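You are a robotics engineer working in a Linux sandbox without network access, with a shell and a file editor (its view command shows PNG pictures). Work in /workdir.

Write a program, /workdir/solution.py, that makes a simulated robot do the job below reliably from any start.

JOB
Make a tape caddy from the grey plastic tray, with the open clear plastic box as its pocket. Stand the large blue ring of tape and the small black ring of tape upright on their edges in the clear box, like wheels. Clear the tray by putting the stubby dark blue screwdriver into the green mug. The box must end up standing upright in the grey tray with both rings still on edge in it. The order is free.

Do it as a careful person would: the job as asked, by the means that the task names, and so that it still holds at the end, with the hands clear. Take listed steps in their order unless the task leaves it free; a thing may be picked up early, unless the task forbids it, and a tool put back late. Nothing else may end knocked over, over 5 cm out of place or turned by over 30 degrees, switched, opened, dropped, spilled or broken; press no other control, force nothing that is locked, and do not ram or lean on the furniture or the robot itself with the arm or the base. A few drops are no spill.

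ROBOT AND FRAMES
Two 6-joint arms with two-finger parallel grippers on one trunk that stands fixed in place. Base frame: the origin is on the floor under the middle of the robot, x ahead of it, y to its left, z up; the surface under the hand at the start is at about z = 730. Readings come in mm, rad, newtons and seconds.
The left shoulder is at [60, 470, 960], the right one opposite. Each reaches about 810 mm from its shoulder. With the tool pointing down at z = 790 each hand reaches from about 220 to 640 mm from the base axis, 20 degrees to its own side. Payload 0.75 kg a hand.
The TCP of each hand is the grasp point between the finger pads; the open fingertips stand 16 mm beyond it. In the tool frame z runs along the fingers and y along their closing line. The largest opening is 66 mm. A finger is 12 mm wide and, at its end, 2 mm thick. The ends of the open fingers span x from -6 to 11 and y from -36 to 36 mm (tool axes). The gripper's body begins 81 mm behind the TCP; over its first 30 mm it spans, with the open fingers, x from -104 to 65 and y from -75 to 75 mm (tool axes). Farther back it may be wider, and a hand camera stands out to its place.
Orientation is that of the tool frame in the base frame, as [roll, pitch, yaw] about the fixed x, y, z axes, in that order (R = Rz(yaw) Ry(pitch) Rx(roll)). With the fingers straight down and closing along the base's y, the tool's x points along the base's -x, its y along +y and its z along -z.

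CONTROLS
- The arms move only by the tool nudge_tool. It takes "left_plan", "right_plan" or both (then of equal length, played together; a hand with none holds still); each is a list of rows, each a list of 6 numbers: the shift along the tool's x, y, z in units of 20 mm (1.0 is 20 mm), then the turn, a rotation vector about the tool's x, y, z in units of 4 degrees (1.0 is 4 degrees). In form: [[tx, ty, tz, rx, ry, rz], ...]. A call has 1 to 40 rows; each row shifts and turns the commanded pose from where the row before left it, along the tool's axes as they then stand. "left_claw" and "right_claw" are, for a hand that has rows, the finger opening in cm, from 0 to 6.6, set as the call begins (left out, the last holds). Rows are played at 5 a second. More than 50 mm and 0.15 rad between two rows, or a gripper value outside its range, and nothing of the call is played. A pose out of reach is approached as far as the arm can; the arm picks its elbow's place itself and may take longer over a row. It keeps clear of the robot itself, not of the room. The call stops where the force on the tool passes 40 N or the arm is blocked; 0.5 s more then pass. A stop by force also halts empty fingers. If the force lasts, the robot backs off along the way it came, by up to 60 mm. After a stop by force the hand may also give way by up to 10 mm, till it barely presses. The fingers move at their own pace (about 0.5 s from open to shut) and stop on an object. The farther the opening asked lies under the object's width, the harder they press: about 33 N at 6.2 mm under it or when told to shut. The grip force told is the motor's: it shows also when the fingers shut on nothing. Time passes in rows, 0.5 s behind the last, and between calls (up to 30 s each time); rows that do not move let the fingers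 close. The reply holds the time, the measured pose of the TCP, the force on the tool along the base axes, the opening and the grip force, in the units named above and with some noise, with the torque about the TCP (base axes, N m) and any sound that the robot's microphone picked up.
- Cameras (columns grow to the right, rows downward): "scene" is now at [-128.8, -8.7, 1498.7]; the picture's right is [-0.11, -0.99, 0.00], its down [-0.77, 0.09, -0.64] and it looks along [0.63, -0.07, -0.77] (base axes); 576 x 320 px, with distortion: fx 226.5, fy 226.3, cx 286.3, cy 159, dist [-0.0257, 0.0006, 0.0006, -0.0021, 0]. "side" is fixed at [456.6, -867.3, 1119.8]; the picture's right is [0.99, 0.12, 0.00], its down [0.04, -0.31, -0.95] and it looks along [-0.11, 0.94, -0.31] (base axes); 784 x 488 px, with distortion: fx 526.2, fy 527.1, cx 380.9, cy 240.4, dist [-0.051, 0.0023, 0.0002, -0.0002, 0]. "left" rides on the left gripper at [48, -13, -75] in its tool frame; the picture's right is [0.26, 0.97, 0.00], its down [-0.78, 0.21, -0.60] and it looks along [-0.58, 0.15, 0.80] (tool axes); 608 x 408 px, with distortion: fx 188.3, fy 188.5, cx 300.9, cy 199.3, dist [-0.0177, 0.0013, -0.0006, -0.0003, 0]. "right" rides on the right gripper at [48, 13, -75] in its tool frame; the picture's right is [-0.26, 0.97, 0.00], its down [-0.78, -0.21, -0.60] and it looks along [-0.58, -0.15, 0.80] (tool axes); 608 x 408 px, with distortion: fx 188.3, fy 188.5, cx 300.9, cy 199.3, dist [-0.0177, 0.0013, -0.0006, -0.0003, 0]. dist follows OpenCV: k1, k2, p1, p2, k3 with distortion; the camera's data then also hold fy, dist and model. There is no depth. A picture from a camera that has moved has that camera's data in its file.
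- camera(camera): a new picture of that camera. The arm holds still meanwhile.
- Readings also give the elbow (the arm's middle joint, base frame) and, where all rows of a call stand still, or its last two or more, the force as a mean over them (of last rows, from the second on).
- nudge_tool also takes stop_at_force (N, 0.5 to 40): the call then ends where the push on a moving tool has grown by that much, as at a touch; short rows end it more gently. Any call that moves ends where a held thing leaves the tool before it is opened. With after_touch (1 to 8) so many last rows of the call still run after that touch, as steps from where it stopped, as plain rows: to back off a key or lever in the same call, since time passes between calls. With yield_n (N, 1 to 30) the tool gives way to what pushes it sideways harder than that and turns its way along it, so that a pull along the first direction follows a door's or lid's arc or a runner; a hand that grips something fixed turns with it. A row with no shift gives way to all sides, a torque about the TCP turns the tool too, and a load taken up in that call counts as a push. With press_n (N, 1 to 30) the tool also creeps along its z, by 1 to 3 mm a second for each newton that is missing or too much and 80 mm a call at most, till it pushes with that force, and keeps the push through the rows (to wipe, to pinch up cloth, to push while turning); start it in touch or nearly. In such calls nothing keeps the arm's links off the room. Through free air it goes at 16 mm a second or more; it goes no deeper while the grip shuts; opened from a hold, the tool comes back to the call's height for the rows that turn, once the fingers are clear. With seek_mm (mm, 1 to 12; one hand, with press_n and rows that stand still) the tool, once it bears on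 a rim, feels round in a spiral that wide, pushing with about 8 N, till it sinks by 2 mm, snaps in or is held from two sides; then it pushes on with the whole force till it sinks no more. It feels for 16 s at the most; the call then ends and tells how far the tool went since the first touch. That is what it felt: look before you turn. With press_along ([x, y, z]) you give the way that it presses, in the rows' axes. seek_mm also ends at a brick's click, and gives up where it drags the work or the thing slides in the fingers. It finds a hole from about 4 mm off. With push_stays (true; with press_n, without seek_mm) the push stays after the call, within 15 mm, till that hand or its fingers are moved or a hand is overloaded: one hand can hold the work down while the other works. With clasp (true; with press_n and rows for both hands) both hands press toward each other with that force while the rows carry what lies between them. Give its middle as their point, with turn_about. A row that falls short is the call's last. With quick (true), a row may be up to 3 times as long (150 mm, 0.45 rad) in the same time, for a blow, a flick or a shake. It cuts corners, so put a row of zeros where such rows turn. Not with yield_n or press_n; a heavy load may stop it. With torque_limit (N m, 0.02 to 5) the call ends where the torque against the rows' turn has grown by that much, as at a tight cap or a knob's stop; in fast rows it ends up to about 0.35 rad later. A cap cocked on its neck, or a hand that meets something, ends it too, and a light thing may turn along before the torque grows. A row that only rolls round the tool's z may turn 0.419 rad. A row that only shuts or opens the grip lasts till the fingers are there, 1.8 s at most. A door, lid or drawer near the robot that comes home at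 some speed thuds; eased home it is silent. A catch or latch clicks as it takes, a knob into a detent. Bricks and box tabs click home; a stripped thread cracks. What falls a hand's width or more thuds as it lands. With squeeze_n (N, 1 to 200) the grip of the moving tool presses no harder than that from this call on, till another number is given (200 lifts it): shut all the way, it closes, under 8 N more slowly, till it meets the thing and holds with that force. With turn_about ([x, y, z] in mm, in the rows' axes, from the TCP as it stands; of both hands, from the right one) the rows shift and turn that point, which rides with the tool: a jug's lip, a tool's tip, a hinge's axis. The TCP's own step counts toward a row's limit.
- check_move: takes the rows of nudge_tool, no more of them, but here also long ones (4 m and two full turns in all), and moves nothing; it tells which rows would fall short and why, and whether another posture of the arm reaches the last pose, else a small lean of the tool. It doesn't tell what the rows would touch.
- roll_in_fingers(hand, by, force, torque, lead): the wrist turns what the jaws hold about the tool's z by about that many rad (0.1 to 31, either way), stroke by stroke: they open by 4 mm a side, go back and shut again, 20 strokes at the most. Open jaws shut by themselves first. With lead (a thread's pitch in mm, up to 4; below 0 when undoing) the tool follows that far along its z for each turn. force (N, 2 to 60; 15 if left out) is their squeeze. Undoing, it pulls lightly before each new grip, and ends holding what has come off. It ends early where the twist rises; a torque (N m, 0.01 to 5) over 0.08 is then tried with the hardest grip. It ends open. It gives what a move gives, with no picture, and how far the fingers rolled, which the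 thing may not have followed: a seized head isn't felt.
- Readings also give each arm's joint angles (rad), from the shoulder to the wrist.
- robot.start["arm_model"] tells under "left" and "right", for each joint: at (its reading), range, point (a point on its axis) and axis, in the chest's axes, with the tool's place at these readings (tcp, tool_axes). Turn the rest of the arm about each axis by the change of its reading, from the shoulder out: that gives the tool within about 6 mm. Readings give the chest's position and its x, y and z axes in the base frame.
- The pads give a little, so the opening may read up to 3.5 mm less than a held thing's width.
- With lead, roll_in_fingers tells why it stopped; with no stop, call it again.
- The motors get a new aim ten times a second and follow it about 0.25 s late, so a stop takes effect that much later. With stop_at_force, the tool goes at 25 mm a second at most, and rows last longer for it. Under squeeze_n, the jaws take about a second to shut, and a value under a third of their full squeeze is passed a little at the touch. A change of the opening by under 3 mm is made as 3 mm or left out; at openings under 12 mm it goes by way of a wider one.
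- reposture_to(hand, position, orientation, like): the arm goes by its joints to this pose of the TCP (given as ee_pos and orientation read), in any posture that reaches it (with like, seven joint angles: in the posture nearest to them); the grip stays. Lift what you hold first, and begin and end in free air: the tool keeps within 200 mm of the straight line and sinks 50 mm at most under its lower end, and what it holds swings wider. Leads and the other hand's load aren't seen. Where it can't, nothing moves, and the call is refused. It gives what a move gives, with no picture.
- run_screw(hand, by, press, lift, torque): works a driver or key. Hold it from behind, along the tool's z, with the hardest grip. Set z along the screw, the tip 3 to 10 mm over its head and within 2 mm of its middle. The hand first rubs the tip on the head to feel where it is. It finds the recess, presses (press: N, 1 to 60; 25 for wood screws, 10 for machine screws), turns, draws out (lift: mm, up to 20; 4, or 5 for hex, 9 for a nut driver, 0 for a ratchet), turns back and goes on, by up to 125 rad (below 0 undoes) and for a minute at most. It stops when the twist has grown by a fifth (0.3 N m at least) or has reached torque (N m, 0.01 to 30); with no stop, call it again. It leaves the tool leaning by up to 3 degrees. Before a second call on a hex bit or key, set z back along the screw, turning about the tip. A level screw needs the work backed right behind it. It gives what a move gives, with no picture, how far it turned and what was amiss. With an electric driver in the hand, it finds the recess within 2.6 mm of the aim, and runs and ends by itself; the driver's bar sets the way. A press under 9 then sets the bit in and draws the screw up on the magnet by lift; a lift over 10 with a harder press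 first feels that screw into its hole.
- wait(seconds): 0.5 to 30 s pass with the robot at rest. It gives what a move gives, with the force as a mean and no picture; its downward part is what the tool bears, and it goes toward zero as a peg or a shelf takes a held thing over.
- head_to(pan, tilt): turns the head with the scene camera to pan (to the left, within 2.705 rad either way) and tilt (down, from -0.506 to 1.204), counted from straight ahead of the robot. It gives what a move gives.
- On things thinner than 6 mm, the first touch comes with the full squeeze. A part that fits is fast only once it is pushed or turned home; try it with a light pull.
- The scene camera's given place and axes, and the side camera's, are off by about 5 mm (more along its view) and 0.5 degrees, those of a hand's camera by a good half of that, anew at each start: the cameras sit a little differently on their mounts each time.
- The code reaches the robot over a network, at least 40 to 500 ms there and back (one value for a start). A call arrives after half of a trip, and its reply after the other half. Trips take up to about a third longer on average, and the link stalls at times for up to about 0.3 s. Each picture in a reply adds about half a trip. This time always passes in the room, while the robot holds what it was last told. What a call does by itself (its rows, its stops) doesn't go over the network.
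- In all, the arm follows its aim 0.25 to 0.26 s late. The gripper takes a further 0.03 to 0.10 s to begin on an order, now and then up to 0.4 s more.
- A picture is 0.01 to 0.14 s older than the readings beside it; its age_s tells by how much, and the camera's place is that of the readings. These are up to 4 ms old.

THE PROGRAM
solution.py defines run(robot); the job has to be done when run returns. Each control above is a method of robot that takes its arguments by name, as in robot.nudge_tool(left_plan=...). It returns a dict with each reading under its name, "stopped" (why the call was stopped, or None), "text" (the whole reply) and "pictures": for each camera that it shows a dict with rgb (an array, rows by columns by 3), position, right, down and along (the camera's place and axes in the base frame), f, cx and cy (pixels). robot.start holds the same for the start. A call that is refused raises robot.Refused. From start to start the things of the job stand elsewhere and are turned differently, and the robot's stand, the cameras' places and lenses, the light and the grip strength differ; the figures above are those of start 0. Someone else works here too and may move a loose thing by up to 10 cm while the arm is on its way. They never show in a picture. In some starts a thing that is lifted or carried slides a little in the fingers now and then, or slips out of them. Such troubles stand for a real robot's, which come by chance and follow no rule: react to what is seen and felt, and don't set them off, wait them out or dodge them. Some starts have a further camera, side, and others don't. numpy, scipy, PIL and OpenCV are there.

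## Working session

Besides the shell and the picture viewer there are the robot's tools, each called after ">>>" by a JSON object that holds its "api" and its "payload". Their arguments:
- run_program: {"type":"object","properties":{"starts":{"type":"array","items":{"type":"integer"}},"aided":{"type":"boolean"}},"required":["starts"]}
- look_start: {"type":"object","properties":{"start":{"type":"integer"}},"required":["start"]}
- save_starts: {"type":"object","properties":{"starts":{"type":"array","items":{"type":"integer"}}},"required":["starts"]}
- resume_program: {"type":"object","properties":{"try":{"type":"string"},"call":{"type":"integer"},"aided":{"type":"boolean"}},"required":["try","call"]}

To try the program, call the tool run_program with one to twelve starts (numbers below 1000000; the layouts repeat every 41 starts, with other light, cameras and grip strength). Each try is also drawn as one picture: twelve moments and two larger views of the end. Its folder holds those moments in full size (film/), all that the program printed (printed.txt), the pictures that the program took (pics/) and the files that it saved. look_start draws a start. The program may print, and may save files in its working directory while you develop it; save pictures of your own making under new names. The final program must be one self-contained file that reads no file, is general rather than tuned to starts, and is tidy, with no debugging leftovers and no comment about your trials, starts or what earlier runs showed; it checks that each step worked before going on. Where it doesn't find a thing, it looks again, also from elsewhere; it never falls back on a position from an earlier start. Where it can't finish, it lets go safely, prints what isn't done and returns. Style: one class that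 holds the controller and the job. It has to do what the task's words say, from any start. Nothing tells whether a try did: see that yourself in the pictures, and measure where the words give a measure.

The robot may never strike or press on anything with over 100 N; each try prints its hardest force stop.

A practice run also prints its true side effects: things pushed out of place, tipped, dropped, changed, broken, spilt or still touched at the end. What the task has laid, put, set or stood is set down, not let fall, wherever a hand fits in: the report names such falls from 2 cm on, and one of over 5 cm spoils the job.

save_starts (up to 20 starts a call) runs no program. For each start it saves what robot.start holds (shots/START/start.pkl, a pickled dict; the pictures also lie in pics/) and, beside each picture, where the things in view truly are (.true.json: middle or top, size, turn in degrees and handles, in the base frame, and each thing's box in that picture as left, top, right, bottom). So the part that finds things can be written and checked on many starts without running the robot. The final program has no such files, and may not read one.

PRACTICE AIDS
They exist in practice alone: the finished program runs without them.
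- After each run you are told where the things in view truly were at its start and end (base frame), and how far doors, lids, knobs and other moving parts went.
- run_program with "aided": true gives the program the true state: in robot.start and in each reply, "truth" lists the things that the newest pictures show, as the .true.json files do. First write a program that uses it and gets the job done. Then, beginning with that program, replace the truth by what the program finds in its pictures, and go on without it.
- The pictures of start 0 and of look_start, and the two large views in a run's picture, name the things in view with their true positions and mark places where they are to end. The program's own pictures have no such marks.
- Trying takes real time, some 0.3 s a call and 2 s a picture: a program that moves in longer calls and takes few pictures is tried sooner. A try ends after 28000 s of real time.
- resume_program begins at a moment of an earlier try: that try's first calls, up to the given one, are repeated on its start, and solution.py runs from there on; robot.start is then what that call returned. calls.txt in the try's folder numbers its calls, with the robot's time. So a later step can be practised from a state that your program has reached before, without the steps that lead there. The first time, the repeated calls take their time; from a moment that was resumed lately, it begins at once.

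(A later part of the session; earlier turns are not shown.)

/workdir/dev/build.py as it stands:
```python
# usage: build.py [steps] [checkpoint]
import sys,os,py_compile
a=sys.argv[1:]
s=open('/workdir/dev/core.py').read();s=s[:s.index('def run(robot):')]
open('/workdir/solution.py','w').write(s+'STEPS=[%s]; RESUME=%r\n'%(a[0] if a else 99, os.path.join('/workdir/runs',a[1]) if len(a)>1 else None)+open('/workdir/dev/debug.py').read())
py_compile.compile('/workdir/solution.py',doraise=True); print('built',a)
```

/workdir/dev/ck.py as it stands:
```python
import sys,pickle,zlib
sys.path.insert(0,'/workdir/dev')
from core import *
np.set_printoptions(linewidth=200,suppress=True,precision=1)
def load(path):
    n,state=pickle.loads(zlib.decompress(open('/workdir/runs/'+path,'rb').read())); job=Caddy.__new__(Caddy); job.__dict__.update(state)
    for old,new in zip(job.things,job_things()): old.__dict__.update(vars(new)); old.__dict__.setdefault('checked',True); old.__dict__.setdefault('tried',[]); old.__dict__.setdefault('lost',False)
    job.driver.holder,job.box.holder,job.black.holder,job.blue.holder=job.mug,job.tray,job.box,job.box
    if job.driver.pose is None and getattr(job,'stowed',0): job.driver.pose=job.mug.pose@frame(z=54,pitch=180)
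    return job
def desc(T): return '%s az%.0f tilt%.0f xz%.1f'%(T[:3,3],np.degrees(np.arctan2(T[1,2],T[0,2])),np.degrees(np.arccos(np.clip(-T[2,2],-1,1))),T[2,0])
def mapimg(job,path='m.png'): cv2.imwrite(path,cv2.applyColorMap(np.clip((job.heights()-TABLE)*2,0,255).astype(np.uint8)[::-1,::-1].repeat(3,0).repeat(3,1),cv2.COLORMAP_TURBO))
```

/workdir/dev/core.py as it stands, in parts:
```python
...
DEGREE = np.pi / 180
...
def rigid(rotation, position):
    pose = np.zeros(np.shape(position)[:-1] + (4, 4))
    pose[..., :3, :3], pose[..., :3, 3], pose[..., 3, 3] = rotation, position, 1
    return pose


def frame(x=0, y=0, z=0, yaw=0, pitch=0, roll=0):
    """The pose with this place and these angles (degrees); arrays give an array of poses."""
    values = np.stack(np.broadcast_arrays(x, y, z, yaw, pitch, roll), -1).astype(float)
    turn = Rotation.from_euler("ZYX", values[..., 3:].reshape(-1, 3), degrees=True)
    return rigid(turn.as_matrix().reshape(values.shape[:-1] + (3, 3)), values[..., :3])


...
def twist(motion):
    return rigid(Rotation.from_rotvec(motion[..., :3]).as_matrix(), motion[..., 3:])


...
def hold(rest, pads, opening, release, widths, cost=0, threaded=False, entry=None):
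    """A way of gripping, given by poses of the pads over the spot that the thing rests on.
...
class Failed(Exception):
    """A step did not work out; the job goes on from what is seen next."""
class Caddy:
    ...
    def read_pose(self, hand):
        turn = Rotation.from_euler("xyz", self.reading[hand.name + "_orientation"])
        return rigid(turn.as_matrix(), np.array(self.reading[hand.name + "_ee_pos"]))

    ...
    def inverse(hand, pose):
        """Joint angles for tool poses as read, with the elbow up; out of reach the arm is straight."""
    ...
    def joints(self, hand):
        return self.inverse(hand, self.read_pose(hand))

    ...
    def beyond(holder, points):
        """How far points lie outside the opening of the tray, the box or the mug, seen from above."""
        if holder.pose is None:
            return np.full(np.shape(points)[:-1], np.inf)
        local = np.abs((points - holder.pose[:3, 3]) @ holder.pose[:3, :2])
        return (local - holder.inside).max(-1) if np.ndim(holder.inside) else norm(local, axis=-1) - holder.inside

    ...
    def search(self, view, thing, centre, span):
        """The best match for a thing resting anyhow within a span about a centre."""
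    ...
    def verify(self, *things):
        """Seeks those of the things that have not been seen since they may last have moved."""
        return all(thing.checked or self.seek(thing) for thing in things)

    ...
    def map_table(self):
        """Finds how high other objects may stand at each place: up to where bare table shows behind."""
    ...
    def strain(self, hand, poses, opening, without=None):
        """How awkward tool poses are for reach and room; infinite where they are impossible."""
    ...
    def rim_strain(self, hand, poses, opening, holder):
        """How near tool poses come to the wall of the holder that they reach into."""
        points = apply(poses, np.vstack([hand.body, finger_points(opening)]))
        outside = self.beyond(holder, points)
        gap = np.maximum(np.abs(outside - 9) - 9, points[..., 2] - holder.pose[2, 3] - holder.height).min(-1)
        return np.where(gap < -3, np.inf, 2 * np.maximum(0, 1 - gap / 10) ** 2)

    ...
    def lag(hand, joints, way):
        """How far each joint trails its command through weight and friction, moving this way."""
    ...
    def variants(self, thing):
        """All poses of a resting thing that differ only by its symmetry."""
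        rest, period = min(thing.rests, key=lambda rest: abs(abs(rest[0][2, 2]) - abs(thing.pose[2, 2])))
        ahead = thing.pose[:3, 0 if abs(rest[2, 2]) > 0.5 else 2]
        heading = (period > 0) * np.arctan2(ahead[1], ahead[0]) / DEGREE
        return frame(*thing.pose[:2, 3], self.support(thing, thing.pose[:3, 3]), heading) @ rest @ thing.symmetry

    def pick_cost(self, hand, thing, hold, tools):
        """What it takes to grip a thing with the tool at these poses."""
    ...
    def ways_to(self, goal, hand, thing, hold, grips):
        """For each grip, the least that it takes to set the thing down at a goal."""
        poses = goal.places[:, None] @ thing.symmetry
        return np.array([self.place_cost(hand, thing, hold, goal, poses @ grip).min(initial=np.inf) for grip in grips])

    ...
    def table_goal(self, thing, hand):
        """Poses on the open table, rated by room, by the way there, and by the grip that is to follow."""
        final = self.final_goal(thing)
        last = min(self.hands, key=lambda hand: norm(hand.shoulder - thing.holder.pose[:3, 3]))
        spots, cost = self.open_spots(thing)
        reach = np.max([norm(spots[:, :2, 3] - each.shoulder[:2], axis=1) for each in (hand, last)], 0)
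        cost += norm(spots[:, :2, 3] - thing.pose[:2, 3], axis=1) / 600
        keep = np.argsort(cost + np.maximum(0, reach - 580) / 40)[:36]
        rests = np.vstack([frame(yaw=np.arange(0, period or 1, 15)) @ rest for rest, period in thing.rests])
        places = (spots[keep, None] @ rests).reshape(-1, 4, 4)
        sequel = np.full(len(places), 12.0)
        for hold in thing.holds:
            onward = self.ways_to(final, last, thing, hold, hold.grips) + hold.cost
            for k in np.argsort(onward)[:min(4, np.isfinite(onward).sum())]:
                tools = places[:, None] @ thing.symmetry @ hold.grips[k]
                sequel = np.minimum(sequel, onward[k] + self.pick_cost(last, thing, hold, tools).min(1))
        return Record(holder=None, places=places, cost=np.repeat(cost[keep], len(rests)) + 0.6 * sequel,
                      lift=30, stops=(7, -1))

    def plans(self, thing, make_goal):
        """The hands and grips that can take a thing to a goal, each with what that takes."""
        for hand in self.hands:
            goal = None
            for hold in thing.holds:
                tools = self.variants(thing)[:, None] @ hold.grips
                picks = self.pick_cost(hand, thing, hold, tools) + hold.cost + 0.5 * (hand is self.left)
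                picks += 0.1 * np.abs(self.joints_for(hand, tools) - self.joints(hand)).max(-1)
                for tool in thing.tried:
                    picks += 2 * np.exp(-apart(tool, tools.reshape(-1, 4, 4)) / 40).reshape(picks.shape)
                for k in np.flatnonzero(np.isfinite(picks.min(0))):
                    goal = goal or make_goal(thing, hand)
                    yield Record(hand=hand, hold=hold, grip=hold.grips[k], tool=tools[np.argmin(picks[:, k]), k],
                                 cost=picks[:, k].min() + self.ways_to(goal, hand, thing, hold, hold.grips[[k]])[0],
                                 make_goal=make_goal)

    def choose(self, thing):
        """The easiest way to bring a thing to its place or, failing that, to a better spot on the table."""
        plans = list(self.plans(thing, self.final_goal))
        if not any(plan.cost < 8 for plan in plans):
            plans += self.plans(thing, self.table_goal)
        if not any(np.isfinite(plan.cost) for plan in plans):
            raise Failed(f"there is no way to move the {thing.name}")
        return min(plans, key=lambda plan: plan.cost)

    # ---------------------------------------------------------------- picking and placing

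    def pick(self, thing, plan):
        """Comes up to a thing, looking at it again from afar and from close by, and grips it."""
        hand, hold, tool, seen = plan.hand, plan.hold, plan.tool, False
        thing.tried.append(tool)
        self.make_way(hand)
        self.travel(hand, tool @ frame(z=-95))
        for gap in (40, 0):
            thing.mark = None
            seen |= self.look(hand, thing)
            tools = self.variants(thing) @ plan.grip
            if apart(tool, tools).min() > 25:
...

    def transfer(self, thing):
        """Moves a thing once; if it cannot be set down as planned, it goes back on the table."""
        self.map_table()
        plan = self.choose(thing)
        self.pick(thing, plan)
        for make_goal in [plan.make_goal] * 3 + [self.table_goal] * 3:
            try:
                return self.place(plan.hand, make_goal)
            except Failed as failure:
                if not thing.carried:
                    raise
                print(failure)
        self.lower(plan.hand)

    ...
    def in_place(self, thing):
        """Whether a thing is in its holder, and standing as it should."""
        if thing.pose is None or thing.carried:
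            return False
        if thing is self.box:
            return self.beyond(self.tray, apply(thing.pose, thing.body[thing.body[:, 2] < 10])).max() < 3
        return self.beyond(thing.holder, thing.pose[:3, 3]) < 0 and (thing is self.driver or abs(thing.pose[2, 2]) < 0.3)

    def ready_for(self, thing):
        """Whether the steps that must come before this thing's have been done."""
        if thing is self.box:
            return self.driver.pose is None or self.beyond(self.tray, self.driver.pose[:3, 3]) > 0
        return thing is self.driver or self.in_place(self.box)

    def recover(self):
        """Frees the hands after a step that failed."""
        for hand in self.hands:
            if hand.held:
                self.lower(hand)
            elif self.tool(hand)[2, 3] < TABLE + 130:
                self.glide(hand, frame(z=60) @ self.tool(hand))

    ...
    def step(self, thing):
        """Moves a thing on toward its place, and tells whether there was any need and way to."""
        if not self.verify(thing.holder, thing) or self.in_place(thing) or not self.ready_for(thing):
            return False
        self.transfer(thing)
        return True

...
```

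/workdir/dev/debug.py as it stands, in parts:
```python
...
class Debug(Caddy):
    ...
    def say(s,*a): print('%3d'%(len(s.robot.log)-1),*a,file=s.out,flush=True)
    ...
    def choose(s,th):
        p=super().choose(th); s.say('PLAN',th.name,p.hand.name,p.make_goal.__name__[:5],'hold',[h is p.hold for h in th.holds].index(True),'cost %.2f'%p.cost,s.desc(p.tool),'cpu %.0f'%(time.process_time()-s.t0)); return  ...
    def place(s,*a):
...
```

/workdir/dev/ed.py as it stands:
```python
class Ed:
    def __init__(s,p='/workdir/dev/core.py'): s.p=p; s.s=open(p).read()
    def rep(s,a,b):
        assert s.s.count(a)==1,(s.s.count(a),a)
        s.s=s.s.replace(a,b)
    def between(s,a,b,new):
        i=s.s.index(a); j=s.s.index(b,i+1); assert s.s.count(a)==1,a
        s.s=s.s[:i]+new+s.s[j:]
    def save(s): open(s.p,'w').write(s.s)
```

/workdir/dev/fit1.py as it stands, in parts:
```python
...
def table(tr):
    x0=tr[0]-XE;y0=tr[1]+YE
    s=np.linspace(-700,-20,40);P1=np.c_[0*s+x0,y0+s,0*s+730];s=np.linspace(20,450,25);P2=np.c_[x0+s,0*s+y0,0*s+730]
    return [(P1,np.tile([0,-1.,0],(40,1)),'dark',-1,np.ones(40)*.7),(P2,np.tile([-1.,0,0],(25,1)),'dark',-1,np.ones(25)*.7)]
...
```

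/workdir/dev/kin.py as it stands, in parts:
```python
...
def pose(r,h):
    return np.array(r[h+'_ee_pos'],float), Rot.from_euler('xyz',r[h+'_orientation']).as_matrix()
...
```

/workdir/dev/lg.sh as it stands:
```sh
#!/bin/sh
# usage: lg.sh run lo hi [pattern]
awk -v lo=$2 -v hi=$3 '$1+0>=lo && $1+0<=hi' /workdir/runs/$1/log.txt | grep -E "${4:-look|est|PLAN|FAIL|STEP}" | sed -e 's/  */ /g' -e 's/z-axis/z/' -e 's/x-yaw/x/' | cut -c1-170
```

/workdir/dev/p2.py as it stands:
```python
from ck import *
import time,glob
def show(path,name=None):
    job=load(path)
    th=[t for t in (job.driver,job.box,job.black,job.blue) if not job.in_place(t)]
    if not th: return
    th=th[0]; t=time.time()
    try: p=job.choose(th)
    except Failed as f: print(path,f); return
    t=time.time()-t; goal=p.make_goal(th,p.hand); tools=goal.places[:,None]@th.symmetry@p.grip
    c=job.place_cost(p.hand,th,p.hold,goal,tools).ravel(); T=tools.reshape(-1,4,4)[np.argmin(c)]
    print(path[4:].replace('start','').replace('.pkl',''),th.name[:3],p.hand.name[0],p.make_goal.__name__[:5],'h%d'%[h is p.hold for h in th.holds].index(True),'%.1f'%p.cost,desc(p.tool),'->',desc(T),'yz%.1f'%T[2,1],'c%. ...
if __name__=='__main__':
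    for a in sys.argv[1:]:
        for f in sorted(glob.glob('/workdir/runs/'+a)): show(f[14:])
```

```bash
cd /workdir/dev; cat > jq2.py <<'EOF'
from ck import *
import glob
np.set_printoptions(precision=2)
d='/workdir/runs/'+sys.argv[1]; L=pickle.load(open(d+'/log.pkl','rb')); job=load(sorted(glob.glob(d+'/ck*'))[0][14:]); h=job.right; h.bias*=0
for n,(name,k,r) in enumerate(L[:int(sys.argv[3])+1]):
    if name=='reposture_to' and k['hand']=='right': cmd=rigid(Rotation.from_euler('xyz',k['orientation']).as_matrix(),np.array(k['position'])); q0=0; c0=0
    if 'right_plan' in k:
        for row in np.array(k['right_plan']): cmd=cmd@twist(np.r_[row[3:]*4*DEGREE,row[:3]*20])
        job.reading=r; q=job.joints(h); c=job.inverse(h,cmd)
        if r['stopped']: cmd=job.read_pose(h)
        if n>=int(sys.argv[2]): print(n,len(k['right_plan']),'dq',(q-q0)/DEGREE,'dc',(c-c0)/DEGREE,'lead-g',(c-q-job.lag(h,q,np.zeros(6)))/DEGREE)
        q0,c0=q,c
print('fric',(job.lag(h,q,np.ones(6))-job.lag(h,q,np.zeros(6)))/DEGREE,'q',q/DEGREE)
EOF
python3 jq2.py 028_start62 145 162 | sed 's/  */ /g'; python3 jq2.py 028_start96 140 146| sed 's/  */ /g'
```

```text
145 7 dq [ 0.29 2.25 0.67 -1.2 -2.93 -1.24] dc [ 0.37 1.88 2.28 -1.69 -3.74 -0.44] lead-g [ 0.23 0.45 2.32 -0.6 -1.3 0.72]
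147 3 dq [ 0.47 -0.86 4.51 -2.97 -4.01 2.86] dc [ 0.53 -3.6 4.35 -3.37 -3.93 3.44] lead-g [ 0.29 -2.3 2.16 -0.99 -1.22 1.3 ]
148 4 dq [ 0.01 0.71 2.78 -1.81 -3.45 2.48] dc [ 0.07 3.89 1.37 -1.25 -2.41 1.87] lead-g [ 0.34 0.88 0.74 -0.44 -0.17 0.69]
149 2 dq [ 0.08 0.07 -1.31 0.76 1.44 -0.76] dc [ 0.06 -1.1 -1.9 0.92 1.47 -1.08] lead-g [ 0.32 -0.29 0.15 -0.28 -0.15 0.37]
150 2 dq [ 0.08 -0.29 0.49 -0.32 -0.72 0.61] dc [ 0. -1.91 1.51 -0.62 -1.05 0.86] lead-g [ 0.24 -1.91 1.17 -0.58 -0.48 0.62]
151 2 dq [-0.51 -0.02 1. -0.09 -0.04 -0.57] dc [-0.42 2.99 0.18 -0.01 0.63 -0.55] lead-g [ 0.33 1.1 0.35 -0.5 0.19 0.64]
152 6 dq [ 0.02 -2.99 -1.68 1.79 3.46 -2.52] dc [-0. -5.48 -2.62 2.16 3.93 -2.95] lead-g [ 0.31 -1.41 -0.59 -0.13 0.67 0.21]
154 2 dq [ 0.52 0.5 0.36 -2.04 -1.18 2.3 ] dc [ 0.77 2.98 1.7 -2.57 -1.96 2.63] lead-g [ 0.56 1.07 0.75 -0.67 -0.11 0.54]
156 4 dq [-0.28 3.17 -5.36 4.37 4.33 -3.68] dc [-0.87 3.19 -6.22 5.02 4.56 -4.06] lead-g [-0.03 1.12 -0.12 -0.03 0.12 0.16]
157 2 dq [-0.19 0.04 0.85 0.14 -0.61 -0.03] dc [-0.16 0.03 1.19 0.09 -0.74 -0.1 ] lead-g [-0. 1.11 0.23 -0.08 -0.02 0.08]
158 2 dq [-0.16 0.2 -0.97 0.13 0.21 -0.46] dc [-0.03 0. -0.95 -0.21 0.47 -0.08] lead-g [ 0.13 0.91 0.25 -0.42 0.25 0.46]
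159 4 dq [ 0.3 1.12 0.93 -1.17 -1.78 1.9 ] dc [ 0.48 1.18 1.77 -1.14 -2.45 1.73] lead-g [ 0.31 0.98 1.09 -0.39 -0.41 0.29]
160 2 dq [-0.01 0.02 0.2 0.34 0.12 -0.17] dc [-0.48 -2.7 0.42 0.56 -0.23 -0.22] lead-g [-0.16 -1.74 1.31 -0.16 -0.77 0.24]
161 2 dq [-0.17 -0.08 0.35 -0.33 -0.5 -0. ] dc [-0.12 -0.11 0.36 -0.39 -0.32 -0.08] lead-g [-0.11 -1.78 1.33 -0.22 -0.59 0.17]
162 5 dq [-0.12 1.41 1.48 -0.67 -2.41 1.35] dc [ 0.02 4.27 0.95 -0.71 -2.12 1.47] lead-g [ 0.03 1.08 0.8 -0.26 -0.29 0.29]
fric [0.13 1.46 0.46 0.13 0.25 0.2 ] q [ 36.16 70.96 34.26 -28.42 50.06 -132.84]
140 3 dq [ 0.11 -0.07 1.01 0.12 -1.49 0.3 ] dc [ 0.06 -2.94 2.15 -0.23 -2.3 0.73] lead-g [ 0.09 -1.31 1.06 -0.32 -0.7 0.38]
141 2 dq [ 0. -0.03 0.61 -0.07 -0.59 0.2 ] dc [-0.14 -0.06 0.42 -0.2 -0.42 0.26] lead-g [-0.06 -1.34 0.87 -0.44 -0.53 0.44]
142 4 dq [-0.02 1.58 1.51 -0.92 -2.63 1.16] dc [-0.04 4.18 1.23 -0.69 -2.37 1.02] lead-g [-0.08 1.26 0.58 -0.22 -0.27 0.3 ]
143 2 dq [-0.03 -0.55 -0.24 0.26 0.72 0.03] dc [-0.01 -2.92 -1.51 0.64 0.93 -0.51] lead-g [-0.06 -1.11 -0.69 0.16 -0.06 -0.24]
144 2 dq [ 0. 0.01 -0.17 -0.3 -0.56 -0.19] dc [ 0.03 2.74 0.18 -0.52 -0.76 -0.08] lead-g [-0.03 1.62 -0.34 -0.07 -0.26 -0.14]
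145 2 dq [-0.01 0.37 0.86 0.1 0.04 0.46] dc [0.01 0.2 1.17 0.45 0.42 0.53] lead-g [-0.02 1.44 -0.03 0.29 0.12 -0.07]
146 6 dq [ 0.05 -2.38 -2.42 1.16 4.48 -1.68] dc [ 0. -5.13 -2.94 0.98 4.55 -1.82] lead-g [-0.07 -1.31 -0.54 0.11 0.2 -0.21]
fric [0.13 1.33 0.45 0.13 0.25 0.2 ] q [ 33.57 55.27 49.96 -18.22 58.34 -139.1 ]
```

```bash
cd /workdir/dev; cat > st.py <<'EOF'
import re,glob,pickle,sys,numpy as np,collections
np.set_printoptions(precision=1,suppress=True,linewidth=200)
S=collections.defaultdict(list)
for d in sorted(sum([glob.glob('/workdir/runs/'+a+'*') for a in sys.argv[1:]],[])):
    L=pickle.load(open(d+'/log.pkl','rb')); lines=open(d+'/log.txt').read().split('\n'); prev=None; th=None
    for i,l in enumerate(lines):
        if 'PLAN' in l: th=l.split()[2][:3]+('F' if 'final' in l else 'T')
        m=re.match(r' *(\d+) +glide (\w) \[(.*?)\] az.*? err \[(.*?)\] \[.*?\] n(\d)',l)
        if not m: prev=None if 'est' not in l else prev; continue
        n,k=int(m[1]),int(m[5]); g=np.array(m[3].split(),float); e=np.array(m[4].split(),float); key={'r':'right','l':'left'}[m[2]]+'_ee_pos'
        es=[e+np.array(L[j][2][key])-L[n][2][key] for j in range(n-k+1,n+1)]
        if prev is not None and np.abs(prev[0]-g)[:2].max()<.2 and g[2]<prev[0][2] and th[3]=='F':
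            last='fingers' in lines[i+1]
            S[th,'last' if last else 'mid','after clean' if prev[1]==1 else 'after corr'].append(es[0])
            if k>1: S[th,'corr','before'].append(es[0]); S[th,'corr','after'].append(es[-1])
        prev=(g,k)
for k in sorted(S):
    v=np.abs(S[k]); print(k,len(v),'mean',np.mean(S[k],0),'rms',np.sqrt((v**2).mean(0)),'max',v.max(0))
EOF
python3 st.py 021 028
```

```text
('blaF', 'corr', 'after') 24 mean [-0.  -0.3 -0.5] rms [1.  1.4 1.8] max [2.6 5.6 5. ]
('blaF', 'corr', 'before') 24 mean [-0.4 -0.8 -1.8] rms [1.  1.3 3.1] max [1.7 2.2 6.3]
('blaF', 'last', 'after clean') 22 mean [0.1 0.  0.3] rms [0.9 0.7 1.2] max [1.9 1.7 3. ]
('blaF', 'last', 'after corr') 8 mean [0.5 0.6 1.4] rms [1.2 1.3 2.4] max [2.1 2.7 5.9]
('blaF', 'mid', 'after clean') 38 mean [-0.1 -0.2 -0.5] rms [0.7 0.7 1.8] max [1.7 2.2 6.3]
('blaF', 'mid', 'after corr') 30 mean [-0.3 -0.5 -1. ] rms [0.8 1.  2.2] max [1.7 2.  4.4]
('bluF', 'corr', 'after') 35 mean [0.4 0.2 0.7] rms [1.1 1.  3.6] max [ 3.6  3.3 11.9]
('bluF', 'corr', 'before') 35 mean [ 0.5 -0.   1.6] rms [1.7 0.9 5.2] max [ 3.8  2.5 13.1]
('bluF', 'last', 'after clean') 13 mean [0.1 0.2 0.4] rms [0.8 0.7 0.7] max [2.2 1.5 1.6]
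('bluF', 'last', 'after corr') 11 mean [ 0.6 -0.1  2. ] rms [1.  0.9 3.1] max [2.6 1.7 9.1]
('bluF', 'mid', 'after clean') 37 mean [0.1 0.  0.4] rms [1.1 0.6 2.9] max [ 3.8  1.3 12.2]
('bluF', 'mid', 'after corr') 38 mean [ 0.3 -0.1  0.9] rms [1.4 0.9 4.2] max [ 3.8  2.5 13.1]
('boxF', 'corr', 'after') 15 mean [0.2 0.3 0. ] rms [0.6 0.7 1. ] max [1.1 1.9 1.6]
('boxF', 'corr', 'before') 15 mean [-0.8 -0.6 -1.2] rms [1.3 1.  2.4] max [2.5 1.7 4.2]
('boxF', 'last', 'after clean') 16 mean [2.  0.7 5.3] rms [2.1 1.1 5.4] max [3.3 2.9 7.4]
('boxF', 'last', 'after corr') 6 mean [2.1 0.9 5.8] rms [2.3 1.2 5.8] max [3.  2.3 7. ]
('boxF', 'mid', 'after clean') 22 mean [-0.6 -0.4 -0.6] rms [0.9 0.8 1.4] max [1.9 1.7 3.1]
('boxF', 'mid', 'after corr') 22 mean [-0.3 -0.1 -0.2] rms [0.9 0.7 1.8] max [2.5 1.3 4.2]
('scrF', 'corr', 'after') 11 mean [-0.1 -0.2 -0.4] rms [0.6 0.4 0.9] max [1.2 0.6 1.7]
('scrF', 'corr', 'before') 11 mean [-0.5 -0.1  0. ] rms [1.3 1.  2.2] max [2.7 2.1 4.1]
('scrF', 'last', 'after clean') 16 mean [-0.3  0.2 -0.2] rms [0.7 0.8 1. ] max [1.5 1.6 2.3]
('scrF', 'last', 'after corr') 6 mean [ 0.5 -0.6  0.4] rms [1.  0.7 1.3] max [1.9 0.9 2.2]
('scrF', 'mid', 'after clean') 31 mean [ 0.   0.1 -0. ] rms [0.6 0.8 0.9] max [1.4 2.1 2.6]
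('scrF', 'mid', 'after corr') 13 mean [-0.3  0.1  0.6] rms [1.  0.5 1.7] max [2.7 1.1 4.1]
```

```bash
cd /workdir/runs; python3 - <<'EOF'
import re,glob,pickle,numpy as np
np.set_printoptions(precision=1,suppress=True)
tot=0
for d in sorted(glob.glob('01[2569]_*')+glob.glob('02[18]_*')):
    t=open(d+'/log.txt').read(); tot+=1; th=None; ev=[]; picks=0
    for l in t.split('\n'):
        if 'PLAN' in l: th=l.split()[2][:3]+('F' if 'final' in l else 'T')
        if 'fingers 0' in l: g=int(l.split()[0]); picks+=1
        if 'PLACE FAILED' in l and 'in the way' not in l and 'no way' not in l:
            n=int(l.split()[0]); L=pickle.load(open(d+'/log.pkl','rb')); c=[x[2]['clock'] for x in L[g:n+1] if 'clock' in x[2]]
            ev.append('%s pick%d call+%d t+%.1f %s'%(th,picks,n-g,c[-1]-c[0],l.split('FAILED')[1][-22:]))
        m=re.search(r'HELD.*?rot\[(.*?)\] sh\[(.*?)\]',l)
        if m:
            r,s=(np.array(x.split(),float) for x in m.groups())
            if np.abs(r).max()>7 or np.abs(s).max()>5: ev.append('%s slide call+%d %s %s'%(th,int(l.split()[0])-g,r,s))
    if ev: print(d,ev)
print(tot)
EOF
```

```text
012_start2 ['scrT slide call+2 [-0.5 -8.2 -0.6] [-2.3  0.5 -2.9]', 'scrF slide call+2 [-0.1 -7.  -0.7] [-1.7  0.5  8.3]']
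012_start3 ['scrT pick1 call+1 t+2.3 ped out of the fingers', 'scrT pick2 call+3 t+4.6 ped out of the fingers', 'scrF slide call+2 [-0.5 -6.6 -1.7] [-1.7 -0.1  8.9]', 'blaF slide call+6 [2.  2.1 0.2] [0.8 0.1 5.4]']
012_start4 ['scrT slide call+2 [-0.7 -8.  -1.4] [ 3.8 -0.1 -1.4]', 'scrF slide call+9 [-0.3 -2.7  0. ] [-1.8  0.8  6.1]', 'boxF slide call+5 [ 0.4 -0.5 -2.1] [ 5.8 -1.3  2.9]']
012_start5 ['scrT slide call+2 [-1.2 10.1  3.4] [ 3.1 -0.7 -0.6]', 'scrF slide call+6 [  1.2 -12.5   1.6] [11.7  1.2  2.3]', 'boxF slide call+5 [1.4 0.1 1.2] [ 0.1 -0.5  6.1]', 'blaF slide call+6 [0.9 1.4 0.4] [-0.1  0.   5.9]']
015_start10 ['scrF slide call+2 [ 0.1 16.7 -0.7] [-4.8  0.5  8.1]', 'boxF slide call+2 [-1.  -2.9  0.6] [ 5.1 -0.6  1. ]']
015_start14 ['scrT slide call+4 [-0.3  8.9  0.9] [ 1.4  0.  -1.4]', 'scrF pick2 call+1 t+2.3 ped out of the fingers', 'boxF slide call+5 [-2.4  7.4  1.8] [-6.3 -0.3 -4.2]', 'blaT pick5 call+4 t+16.4 ped out of the fingers', 'blaF slide call+5 [-2.1 -0.5  0.2] [-1.2 -0.3  9.4]', 'bluF slide call+5 [ -3.7 -18.1  -0.3] [ 8.9 -0.3 13.7]']
015_start15 ['blaF slide call+5 [-2.2 -1.3 -0.9] [-2.8 -0.   6.5]']
015_start8 ['boxF slide call+5 [ 4.2 -1.2 -0.9] [ 3.  -0.3  8.3]']
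016_start18 ['blaT slide call+2 [ 0.3 -0.9  0.2] [ 5.6 -0.1  2.3]']
016_start20 ['blaF slide call+2 [2.1 0.6 0.1] [-1.4 -0.1 16.1]']
016_start21 ['scrT slide call+2 [0.4 8.4 0.2] [ 0.4 -0.1  3.4]']
016_start22 ['scrT slide call+2 [ 0.1 -6.1 -0. ] [-5.8 -0.2  5.2]']
016_start23 ['boxF slide call+5 [-1.1  9.9  0.4] [-6.8 -0.2 -4.6]']
016_start25 ['scrF pick2 call+3 t+4.5 ped out of the fingers']
019_start102 ['scrT slide call+2 [-1.1 -8.4 -2.3] [-4.3 -0.2 -1.1]']
019_start124 ['scrF slide call+2 [-0.6  7.9  0.5] [-1.   0.   5.2]']
019_start135 ['scrT slide call+2 [ 0.6  7.6 -0.2] [-0.4 -0.1  3. ]', 'scrF pick2 call+3 t+6.9 ped out of the fingers', 'scrF pick3 call+1 t+2.2 ped out of the fingers', 'scrF slide call+2 [ 0.4 11.5 -1. ] [-4.4  1.2  9.3]', 'boxF slide call+2 [ 0.4 -4.5  0.7] [ 6.  -0.3  1.2]', 'boxF slide call+5 [4.3 0.9 0.1] [-1.7  0.3  7.1]']
019_start29 ['scrT slide call+5 [-0.5 -7.9 -0.7] [-2.5 -0.2  0.6]', 'scrT slide call+7 [ -0.8 -20.7  -3.9] [-1.2 -0.7  4. ]', 'scrT slide call+10 [ 0.6 23.   4.5] [ 3.5  0.4 -3. ]', 'scrF slide call+2 [-0.   7.5  0.9] [-1.5 -0.3  4.1]']
019_start58 ['scrT slide call+4 [-0.3  8.   0.9] [ 1.   0.1 -0.9]']
019_start69 ['boxF slide call+6 [ 3.5 -3.8  1.9] [ 3.6 -1.   6.1]', 'blaF slide call+5 [ 0.8 -1.9  0.3] [-3.   0.4  8.7]']
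021_start124 ['scrT pick1 call+1 t+2.4 ped out of the fingers', 'scrT slide call+2 [ 0.6  8.5 -0.6] [-0.9  0.7  2.3]', 'scrF slide call+2 [-0.5  6.3  0.2] [-0.5  0.3  6. ]', 'blaF slide call+6 [-0.6  0.7 -0.4] [-0.5 -0.   6.9]']
021_start22 ['scrF slide call+2 [ 0.2 15.1  0. ] [-6.   0.9 11.8]', 'scrF slide call+6 [ 0.3 -4.2  0.1] [-0.2 -0.1 -5.1]']
021_start46 ['scrT slide call+2 [0.  9.1 0.1] [ 1.2 -0.1 -0.6]']
021_start50 ['scrT slide call+2 [ 1.3 16.  -1.2] [-1.7 -0.7 10.7]', 'boxF slide call+6 [ 3.5  2.4 -3.3] [7.4 0.6 5.9]']
021_start54 ['boxF slide call+5 [0.3 2.2 2.1] [-6.8 -0.9 -0.4]']
021_start58 ['scrT slide call+4 [-0.3  8.   0.8] [ 0.8  0.  -1. ]', 'bluF slide call+2 [-0.7 -0.1 -1.1] [ 1.6  0.8 -5.5]']
021_start62 ['bluF slide call+39 [-1.5 -5.6 -1.4] [1.4 0.3 9. ]']
021_start66 ['scrT slide call+2 [-0.8  8.4  2.4] [ 2.1 -0.8  0.5]', 'boxF slide call+5 [ 1.7 -1.1  0.3] [ 1.7 -1.2  5.3]', 'blaT slide call+2 [-3.   0.5 -2.2] [10.9 -0.5  2.4]']
028_start22 ['scrF slide call+2 [-0.6 16.   1.2] [-7.5  0.2 12.5]', 'scrF slide call+6 [ 0.1 -4.1 -1.1] [ 0.4  0.4 -5.6]']
028_start62 ['blaF slide call+14 [ -0.3 -20.5  -0.5] [ 9.1 -0.1 -1.2]']
028_start84 ['scrF slide call+5 [ 0.4 -2.2 -0.7] [-2.9  0.8  7.5]']
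028_start85 ['scrF slide call+2 [-0.4  7.2  1. ] [-2.6 -0.1  4.7]']
028_start86 ['scrF slide call+2 [  0.2 -12.9   0.4] [7.5 0.2 5.4]']
028_start89 ['scrF slide call+2 [-0.3  6.   0.9] [-2.5 -0.2  5.1]']
028_start92 ['scrF slide call+2 [ 0.6 14.4 -0.4] [-3.1  0.9 11.3]']
028_start94 ['scrT slide call+2 [ 0.4 -5.9  0.9] [-6.7  0.   1.2]']
028_start96 ['scrT slide call+4 [-0.4  8.9  0.9] [ 1.4 -0.1 -1.8]']
58
```

```bash
cd /workdir/dev; python3 - <<'EOF'
from ed import Ed
e=Ed()
e.rep("z=[width / 2 + 4.5],\n                   pitch=","z=[14.5], pitch=")
e.rep("0.75 * (radius - core)","0.88 * (radius - core)")
e.rep("stops=(66, 48, 28, 8, 1.5)","stops=(66, 48, 28, 8, 0.5)")
e.rep("tool, within=1.5, speed=10) > 6:","tool, within=3.5, speed=10) > 7:")
e.save()
EOF
cat > q1.py <<'EOF'
from ck import *
job=load('021_start62/ck192.pkl'); job.map_table()
rel=inv(job.box.pose)@job.black.pose; print(rel[:3,3])
for x,y,yaw in [(450,-250,0),(450,-250,30),(450,-250,60),(450,-250,90),(450,-250,135),(500,-250,0),(500,-250,30),(500,-250,90),(500,-150,30),(530,-330,20),(400,-200,0)]:
  s=''
  for dx,dy in [(0,0),(20,5),(-35,-8),(35,0)]:
    job.box.pose=frame(x,y,730,yaw); job.black.pose=job.box.pose@frame(dx,dy,13.5); job.clutter[:]=np.where(job.clutter>0,job.clutter,0)
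    H=job.black.holds[1]; tools=job.variants(job.black)[:,None]@H.grips
    c=job.pick_cost(job.right,job.black,H,tools); s+=' %.1f(%d)'%(c.min(),np.isfinite(c).sum())
  print(x,y,yaw,s)
EOF
OMP_NUM_THREADS=1 python3 q1.py
```

```text
[ 5.6  1.2 13.2]
450 -250 0  0.0(26) 0.0(21) 0.9(28) 0.0(15)
450 -250 30  0.0(31) 0.0(25) 0.1(17) 0.0(17)
450 -250 60  0.0(29) 0.0(25) 0.0(15) 0.0(18)
450 -250 90  0.0(26) 0.0(25) 0.0(15) 0.0(14)
450 -250 135  0.0(24) 0.1(25) 0.0(10) 0.0(11)
500 -250 0  0.0(22) 0.0(22) 0.9(27) 0.0(15)
500 -250 30  0.0(30) 0.0(25) 0.1(17) 0.0(17)
500 -250 90  0.0(18) 0.0(20) 0.0(14) 0.0(9)
500 -150 30  0.6(24) 0.1(16) 0.1(14) 0.2(17)
530 -330 20  0.0(22) 0.9(28) 0.9(15) 0.0(19)
400 -200 0  0.0(26) 0.0(20) 0.9(29) 0.0(15)
```

```bash
cd /workdir/dev; python3 - <<'EOF'
from ed import Ed
e=Ed()
e.rep('''        keep = np.argsort(cost + np.maximum(0, reach - 580) / 40)[:36]''','''        keep = np.argsort(cost + np.maximum(0, reach - (490 if thing is self.box else 580)) / 40)[:36]''')
e.rep('''                    yield Record(hand=hand, hold=hold, grip=hold.grips[k], tool=tools[np.argmin(picks[:, k]), k],
                                 cost=picks[:, k].min() + self.ways_to(goal, hand, thing, hold, hold.grips[[k]])[0],
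                                 make_goal=make_goal)
''','''                    cost = picks[:, k].min() + self.ways_to(goal, hand, thing, hold, hold.grips[[k]])[0]
                    if np.isfinite(cost):
                        yield Record(thing=thing, hand=hand, hold=hold, grip=hold.grips[k], cost=cost,
                                     tool=tools[np.argmin(picks[:, k]), k], make_goal=make_goal)
''')
e.between('''    def choose(self, thing):''','''    # ---------------------------------------------------------------- picking''','''    def choose(self, thing):
        """The easiest way to bring a thing to its place or, failing that, to a better spot on the table.

        If the thing has fallen where the box keeps it out of reach, the box goes to the table first.
        """
        plans = list(self.plans(thing, self.final_goal)) if self.ready_for(thing) else []
        if not any(plan.cost < 8 for plan in plans):
            plans += self.plans(thing, self.table_goal)
        if not plans and self.astray(thing) and self.in_place(self.box):
            plans += self.plans(self.box, self.table_goal)
        if not plans:
            raise Failed(f"there is no way to move the {thing.name}")
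        return min(plans, key=lambda plan: plan.cost)

''')
e.rep('''    def pick(self, thing, plan):''','''    def pick(self, plan):''')
e.rep('''        hand, hold, tool, seen = plan.hand, plan.hold, plan.tool, False''','''        thing, hand, hold, tool, seen = plan.thing, plan.hand, plan.hold, plan.tool, False''')
e.rep('''    def transfer(self, thing):
        """Moves a thing once; if it cannot be set down as planned, it goes back on the table."""
        self.map_table()
        plan = self.choose(thing)
        self.pick(thing, plan)
''','''    def transfer(self, plan):
        """Moves a thing once; if it cannot be set down as planned, it goes back on the table."""
        self.pick(plan)
''')
e.rep('''                if not thing.carried:
                    raise''','''                if not plan.hand.held:
                    raise''')
e.between('''    def ready_for(self, thing):''','''    def recover(self):''','''    def astray(self, thing):
        """Whether a thing lies in the tray or the box, but not as it is to end."""
        return (thing is not self.box and thing.pose is not None and not self.in_place(thing)
                and min(self.beyond(holder, thing.pose[:3, 3]) for holder in (self.tray, self.box)) < 0)

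    def ready_for(self, thing):
        """Whether the steps that must come before this thing's have been done."""
        tidy = not any(self.astray(other) for other in (self.driver, self.black, self.blue) if other is not thing)
        return thing is self.driver or (tidy and (thing is self.box or self.in_place(self.box)))

''')
e.rep('''        if not self.verify(thing.holder, thing) or self.in_place(thing) or not self.ready_for(thing):
            return False
        self.transfer(thing)
''','''        if not self.verify(thing.holder, thing) or self.in_place(thing):
            return False
        if not (self.ready_for(thing) or self.astray(thing)):
            return False
        self.map_table()
        self.transfer(self.choose(thing))
''')
e.save()
e=Ed('debug.py'); e.rep("s.say('PLAN',th.name,","th=p.thing; s.say('PLAN',th.name,"); e.save()
e=Ed('p2.py'); e.rep("t=time.time()-t; goal","th=p.thing; t=time.time()-t; goal"); e.save()
EOF
OMP_NUM_THREADS=1 python3 p2.py '021_start62/ck192*'; python3 build.py 99 021_start62/ck192.pkl
```

```text
62/ck192 box r table h0 3.0 [ 653.2 -189.   783.9] az12 tilt35 xz0.6 -> [ 381.1 -173.   779.9] az-76 tilt35 xz0.6 yz-0.2 c2.3 1s
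built ['99', '021_start62/ck192.pkl']
```

>>> {"api": "resume_program", "payload": {"try": "021_start62", "call": 192, "aided": true}}

```text
start 62: the program ran to its end; ended at 849 s after 191 calls; force stops 0; side effects: none; picture: runs/029_start62/film.png
truly, at the start (base frame, mm): masking tape middle [360.0, 42.0, 742.0], turned 95.0 degrees; spares box top [362.0, -222.0, 734.0], turned 163.0 degrees; insulating tape middle [480.0, -340.0, 739.0], turned -93.0 degrees; stubby screwdriver middle [660.0, -150.0, 750.0], turned 180.0 degrees; mug middle [596.0, 285.0, 777.0], turned -35.0 degrees; spares box middle [362.0, -222.0, 760.0], turned 163.0 degrees; ball tray top [660.0, -150.0, 734.0], turned -90.0 degrees; lid middle [400.0, -450.0, 748.0], turned 180.0 degrees; sponge middle [595.0, 130.0, 746.0]
truly, at the end (base frame, mm): masking tape middle [656.0, -155.0, 792.0], turned 2.0 degrees; spares box top [648.0, -143.0, 738.0], turned -1.0 degrees; insulating tape middle [655.0, -128.0, 769.0], turned -174.0 degrees; stubby screwdriver middle [586.0, 301.0, 784.0], turned 63.0 degrees; mug middle [596.0, 285.0, 777.0], turned -35.0 degrees; spares box middle [648.0, -143.0, 764.0], turned -1.0 degrees; ball tray top [660.0, -151.0, 734.0], turned -90.0 degrees; lid middle [400.0, -450.0, 748.0], turned 180.0 degrees
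truly, parts that move: top pedestal drawer slides from 0 (shut) to 455 (open) mm: 0 at the start, 0 to 0 on the way, 0 at the end
something is in the way of the black ring
something is in the way of the black ring
the black ring is not where it was
```

```bash
cd /workdir/dev; ./lg.sh 029_start62 192 400 'PLAN|FAIL|STEP'; ./lg.sh 029_start62 214 262 'look|est|glide|FAIL|fingers' | cut -c1-140
```

```text
192 STEP screwdriver
195 STEP black ring
195 PLAN box right table hold 0 cost 3.13 [ 652.5 -189. 783.9] az12 tilt35 xz0.6 cpu 3
217 STEP black ring
222 PLAN black ring right table hold 1 cost 9.79 [ 428.7 -158. 754.4] az180 tilt26 xz0.4 cpu 14
234 FAILED something is in the way of the black ring
235 STEP black ring
237 PLAN black ring right table hold 1 cost 9.88 [ 450. -158.5 754.4] az-48 tilt26 xz0.4 cpu 18
248 FAILED something is in the way of the black ring
249 STEP black ring
251 PLAN black ring right table hold 1 cost 10.37 [ 441.9 -204.9 754.4] az180 tilt26 xz0.4 cpu 21
259 FAILED the black ring is not where it was
260 STEP blue ring
261 STEP box
261 STEP black ring
263 PLAN black ring right table hold 1 cost 11.18 [ 440.7 -164.6 756.5] az180 tilt0 xz-0.0 cpu 26
284 STEP black ring
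284 STEP blue ring
284 STEP box
284 PLAN box right final hold 0 cost 1.23 [ 403.3 -176.4 780.8] az-71 tilt28 xz0.4 cpu 32
304 STEP black ring
304 PLAN black ring right table hold 2 cost 2.54 [ 536.2 -317.4 748. ] az-24 tilt34 xz0.6 cpu 40
324 STEP black ring
324 PLAN black ring right final hold 0 cost 3.25 [ 536.4 -323.2 790.9] az-135 tilt12 xz-0.2 cpu 46
349 STEP blue ring
349 PLAN blue ring right final hold 1 cost 3.21 [328.5 7.4 752.9] az132 tilt32 xz-0.5 cpu 49
376 STEP blue ring
214 fingers 24 24.0 [ 381.6 -169.4 775.6]
215 glide r [ 381.6 -169.4 830.6] az-75 tilt38 xz0.6 err [ 2.4 -0.2 3.3] [ 0.6 -0.2 0.9] n1 F [-1.2 -2.9 -8.4] w 24.0
216 glide r [ 376.8 -151.3 874.1] az-75 tilt38 xz0.6 err [1.7 0.1 4.9] [ 0.4 -0.1 0.7] n1 F [-1.8 -3.5 -6.6] w 65.9
217 look r ['box'] blu 0.99/0.8 [box?45 0.62/1.0] box* 0.62/1.0
217 est [ 421.2 -177.7 730. ] z 49.8 0.0 x -92.0 | true [420.0, -174.0, 760.0] -92.0 0 [730.0, 791.0]
220 look r ['bla'] tra 0.90/0.9 blu~ 0.94/1.0 (bla 0.00/1.0) [bla?45 0.00/0.0] [bla?130 0.44/1.0] [bla?310 0.44/1.0]
220 est [ 667. -149.2 747.7] z -150.6 0.1 x 2.7 | true [421.0, -180.0, 743.0] 171.0 0 [734.0, 753.0]
222 look r ['bla'] tra 0.94/0.7 (bla -0.00/1.0) [bla?45 0.00/0.0] [bla?130 0.44/1.0] [bla?310 0.88/0.6] bla* 0.88/0.6 (box 0.43/0.4)
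222 est [ 422.5 -182.4 743.5] z -162.8 0.0 x -0.1 | true [421.0, -180.0, 743.0] 171.0 0 [734.0, 753.0]
224 look r ['bla'] tra 0.92/0.6 bla* 1.00/1.0 box 0.55/0.8
224 est [ 422.3 -183.1 743.5] z -4.1 0.0 x 3.3 | true [421.0, -180.0, 743.0] 171.0 0 [734.0, 753.0]
228 glide r [ 446.1 -158.7 790.3] az180 tilt26 xz0.4 err [-0.1 0.3 2.9] [-0.1 -0.1 -0.2] n4 F [-20.4 -15.1 10.8] w 65.9
229 look r ['bla'] tra 0.92/0.4 bla* 0.99/0.9 box 0.60/0.7
229 est [ 422.9 -183. 743.6] z 71.8 0.0 x 2.7 | true [421.0, -180.0, 744.0] 171.0 0 [734.0, 753.0]
232 glide r [ 440.5 -158.7 777.7] az180 tilt26 xz0.4 err [-0.4 -0.3 -0.7] [ 0.2 0.2 -0.1] n3 F [14.4 10.1 -7.3] w 28.1
233 glide r [ 429.1 -158.7 754.4] az180 tilt26 xz0.4 err [ 5.6 1.7 11.7] [-0.9 -0.9 -0.3] n1 F [17.5 7.7 18.4] w 27.5
234 glide r [ 455.9 -157.8 811.3] az178 tilt25 xz0.4 err [ 1.2 -0.1 -7.1] [0.1 0. 0.5] n1 F [-25.9 -16.8 1.3] w 28.1
234 FAILED something is in the way of the black ring
235 glide r [ 457.1 -157.8 864.2] az178 tilt25 xz0.4 err [-0.5 0.7 1.2] [-0.1 -0. 0.1] n1 F [-2.6 -1.3 -9.1] w 28.1
237 look r ['bla'] (tra 0.26/0.3) (bla 0.11/1.0) [bla?45 1.00/1.0] bla* 1.00/1.0 (box 0.18/0.7) [box?45 0.75/0.7] box* 0.75/0.7
237 est [ 436. -179.4 743.5] z -143.9 0.0 x 3.9 | true [434.0, -178.0, 743.0] 172.0 0 [734.0, 753.0]
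240 look r ['bla'] tra 0.99/0.4 blu 0.98/1.0 bla* 1.00/1.0 box 0.76/0.7
240 est [ 435.8 -181.2 743.5] z 157.9 0.0 x 0.5 | true [434.0, -178.0, 743.0] 172.0 0 [734.0, 753.0]
241 glide r [ 438. -147.2 790.3] az-48 tilt26 xz0.4 err [-1.7 1.4 0.5] [ 0.3 -0.3 -0.7] n1 F [4.3 8.5 8.1] w 65.6
242 look r ['bla'] blu 0.97/0.5 bla* 1.00/0.8 box 0.67/0.6
242 est [ 435.9 -181.5 743.6] z 92.2 0.0 x 0.5 | true [434.0, -178.0, 743.0] 172.0 0 [734.0, 753.0]
246 glide r [ 442.3 -152.1 777.7] az-48 tilt26 xz0.4 err [-0. -0.6 1.6] [-0.1 0. 0.1] n4 F [-12.4 -15.3 3.5] w 27.5
247 glide r [ 449.9 -160.6 754.4] az-48 tilt26 xz0.4 err [-1.1 4.1 14. ] [ 0.9 0.2 -0.7] n1 F [-3.4 5.6 24.9] w 26.2
248 glide r [ 433.5 -140.6 813.3] az-46 tilt26 xz0.4 err [-0.6 1.4 -0.9] [ 0.1 -0.6 0.1] n1 F [ 0.2 -0.5 -9.1] w 27.5
248 FAILED something is in the way of the black ring
249 glide r [ 432.9 -139.2 872.4] az-46 tilt26 xz0.4 err [-0.4 2.7 -0.2] [ 0. 0.1 -0.3] n1 F [ 0.3 -1.5 -9.4] w 27.5
251 look r ['bla'] blu 0.91/0.4 bla 0.97/1.0 box 0.60/0.8
251 est [ 435.7 -180.6 743.6] z 146.3 0.0 x -8.2 | true [434.0, -177.0, 743.0] 172.0 0 [734.0, 753.0]
254 look r ['bla'] tra 0.70/0.4 bla* 1.00/1.0 box 0.76/0.7
254 est [ 435.4 -179.6 743.5] z -73.7 0.0 x -5.2 | true [434.0, -177.0, 743.0] 172.0 0 [734.0, 753.0]
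258 glide r [ 459.2 -204. 790.3] az180 tilt26 xz0.4 err [-1.2 2.1 -3. ] [-0.1 -0.1 -0.6] n4 F [6.3 3.2 8.9] w 65.3
259 look r ['bla'] (bla 0.37/0.8) [bla?45 0.39/0.8] [bla?130 0.38/0.8] [bla?310 0.32/0.8] (box 0.32/0.5)
259 est [ 435.4 -179.6 743.5] z -73.7 0.0 x -5.2 | true [438.0, -180.0, 753.0] 173.0 10 [736.0, 770.0]
259 FAILED the black ring is not where it was
260 glide r [ 457.9 -201.9 847.3] az180 tilt26 xz0.4 err [-3.7 -1.8 -7.2] [0.3 0.7 0.2] n1 F [-2.1 -0.9 -8. ] w 65.6
261 glide r [ 454.2 -203.7 900.2] az-180 tilt27 xz0.4 err [-2. -1.3 -2.7] [0.3 0.7 0.2] n1 F [-2.2 -0.2 -9.1] w 65.6
```

```bash
cd /workdir/dev; python3 - <<'EOF'
from ed import Ed
e=Ed()
e.rep('''            cost[able] += share * self.strain(hand, before @ tools[able] @ after, hold.opening, thing)
''','''            cost[able] += share * self.strain(hand, before @ tools[able] @ after, hold.opening, thing)
        if thing is not self.box and self.beyond(self.box, thing.pose[:3, 3]) < 0:
            for gap, opening in ((0, hold.opening), (40, 66)):
                cost += 2 * self.rim_strain(hand, tools @ frame(z=-gap), opening, self.box)
''')
e.save()
EOF
OMP_NUM_THREADS=1 python3 p2.py '029_start62/ck2[346]*'; OMP_NUM_THREADS=1 python3 q1.py; python3 build.py 4 021_start62/ck192.pkl
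```

```text
62/ck235 box r table h0 2.4 [ 382.1 -171.3  782.4] az-41 tilt13 xz0.1 -> [ 580.7 -455.9  782.4] az-39 tilt13 xz0.1 yz-0.2 c1.9 3s
62/ck249 box r table h0 2.4 [ 395.7 -170.1  782.4] az-40 tilt13 xz0.1 -> [ 580.7 -455.9  782.4] az-39 tilt13 xz0.1 yz-0.2 c1.9 2s
62/ck260 box r table h0 2.4 [ 395.8 -168.6  781.6] az-63 tilt21 xz0.3 -> [ 625.  -499.2  781.6] az43 tilt21 xz0.3 yz-0.2 c1.9 3s
62/ck261 box r table h0 2.4 [ 395.8 -168.6  781.6] az-63 tilt21 xz0.3 -> [ 625.  -499.2  781.6] az43 tilt21 xz0.3 yz-0.2 c1.9 3s
[ 5.6  1.2 13.2]
450 -250 0  0.0(19) 0.0(11) 0.9(15) 0.0(10)
450 -250 30  0.0(25) 0.0(17) 0.1(14) 0.0(14)
450 -250 60  0.0(22) 0.0(15) 0.0(13) 0.0(14)
450 -250 90  0.0(21) 0.0(15) 0.0(14) 0.0(10)
450 -250 135  0.0(17) 0.1(11) 0.0(6) 0.0(8)
500 -250 0  0.0(19) 0.0(12) 0.9(15) 0.0(10)
500 -250 30  0.0(25) 0.0(17) 0.1(14) 0.0(14)
500 -250 90  0.0(17) 0.0(12) 0.0(14) 0.0(8)
500 -150 30  0.6(22) 0.1(14) 0.1(13) 0.2(14)
530 -330 20  0.0(19) 0.9(17) 0.9(13) 0.0(13)
400 -200 0  0.0(19) 0.0(10) 0.9(15) 0.0(10)
built ['4', '021_start62/ck192.pkl']
```

```bash
cd /workdir/dev; python3 build.py 3 021_start62/ck192.pkl
```

```text
built ['3', '021_start62/ck192.pkl']
```

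>>> {"api": "resume_program", "payload": {"try": "021_start62", "call": 192, "aided": true}}

```text
start 62: the program ran to its end; ended at 493 s after 33 calls; force stops 0; side effects: none; picture: runs/030_start62/film.png
truly, at the start (base frame, mm): masking tape middle [360.0, 42.0, 742.0], turned 95.0 degrees; spares box top [362.0, -222.0, 734.0], turned 163.0 degrees; insulating tape middle [480.0, -340.0, 739.0], turned -93.0 degrees; stubby screwdriver middle [660.0, -150.0, 750.0], turned 180.0 degrees; mug middle [596.0, 285.0, 777.0], turned -35.0 degrees; spares box middle [362.0, -222.0, 760.0], turned 163.0 degrees; ball tray top [660.0, -150.0, 734.0], turned -90.0 degrees; lid middle [400.0, -450.0, 748.0], turned 180.0 degrees; sponge middle [595.0, 130.0, 746.0]
truly, at the end (base frame, mm): masking tape middle [360.0, 42.0, 742.0], turned 95.0 degrees; spares box top [415.0, -178.0, 734.0], turned -89.0 degrees; insulating tape middle [417.0, -184.0, 743.0], turned 174.0 degrees; stubby screwdriver middle [586.0, 301.0, 784.0], turned 63.0 degrees; mug middle [596.0, 285.0, 777.0], turned -35.0 degrees; spares box middle [415.0, -178.0, 760.0], turned -89.0 degrees; ball tray top [660.0, -151.0, 734.0], turned -90.0 degrees; lid middle [400.0, -450.0, 748.0], turned 180.0 degrees
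truly, parts that move: top pedestal drawer slides from 0 (shut) to 455 (open) mm: 0 at the start, 0 to 0 on the way, 0 at the end
the black ring is not where it was
not done: the box is not seen to stand in the tray
not done: the black ring is not seen to stand in the box
not done: the blue ring is not seen to stand in the box
```

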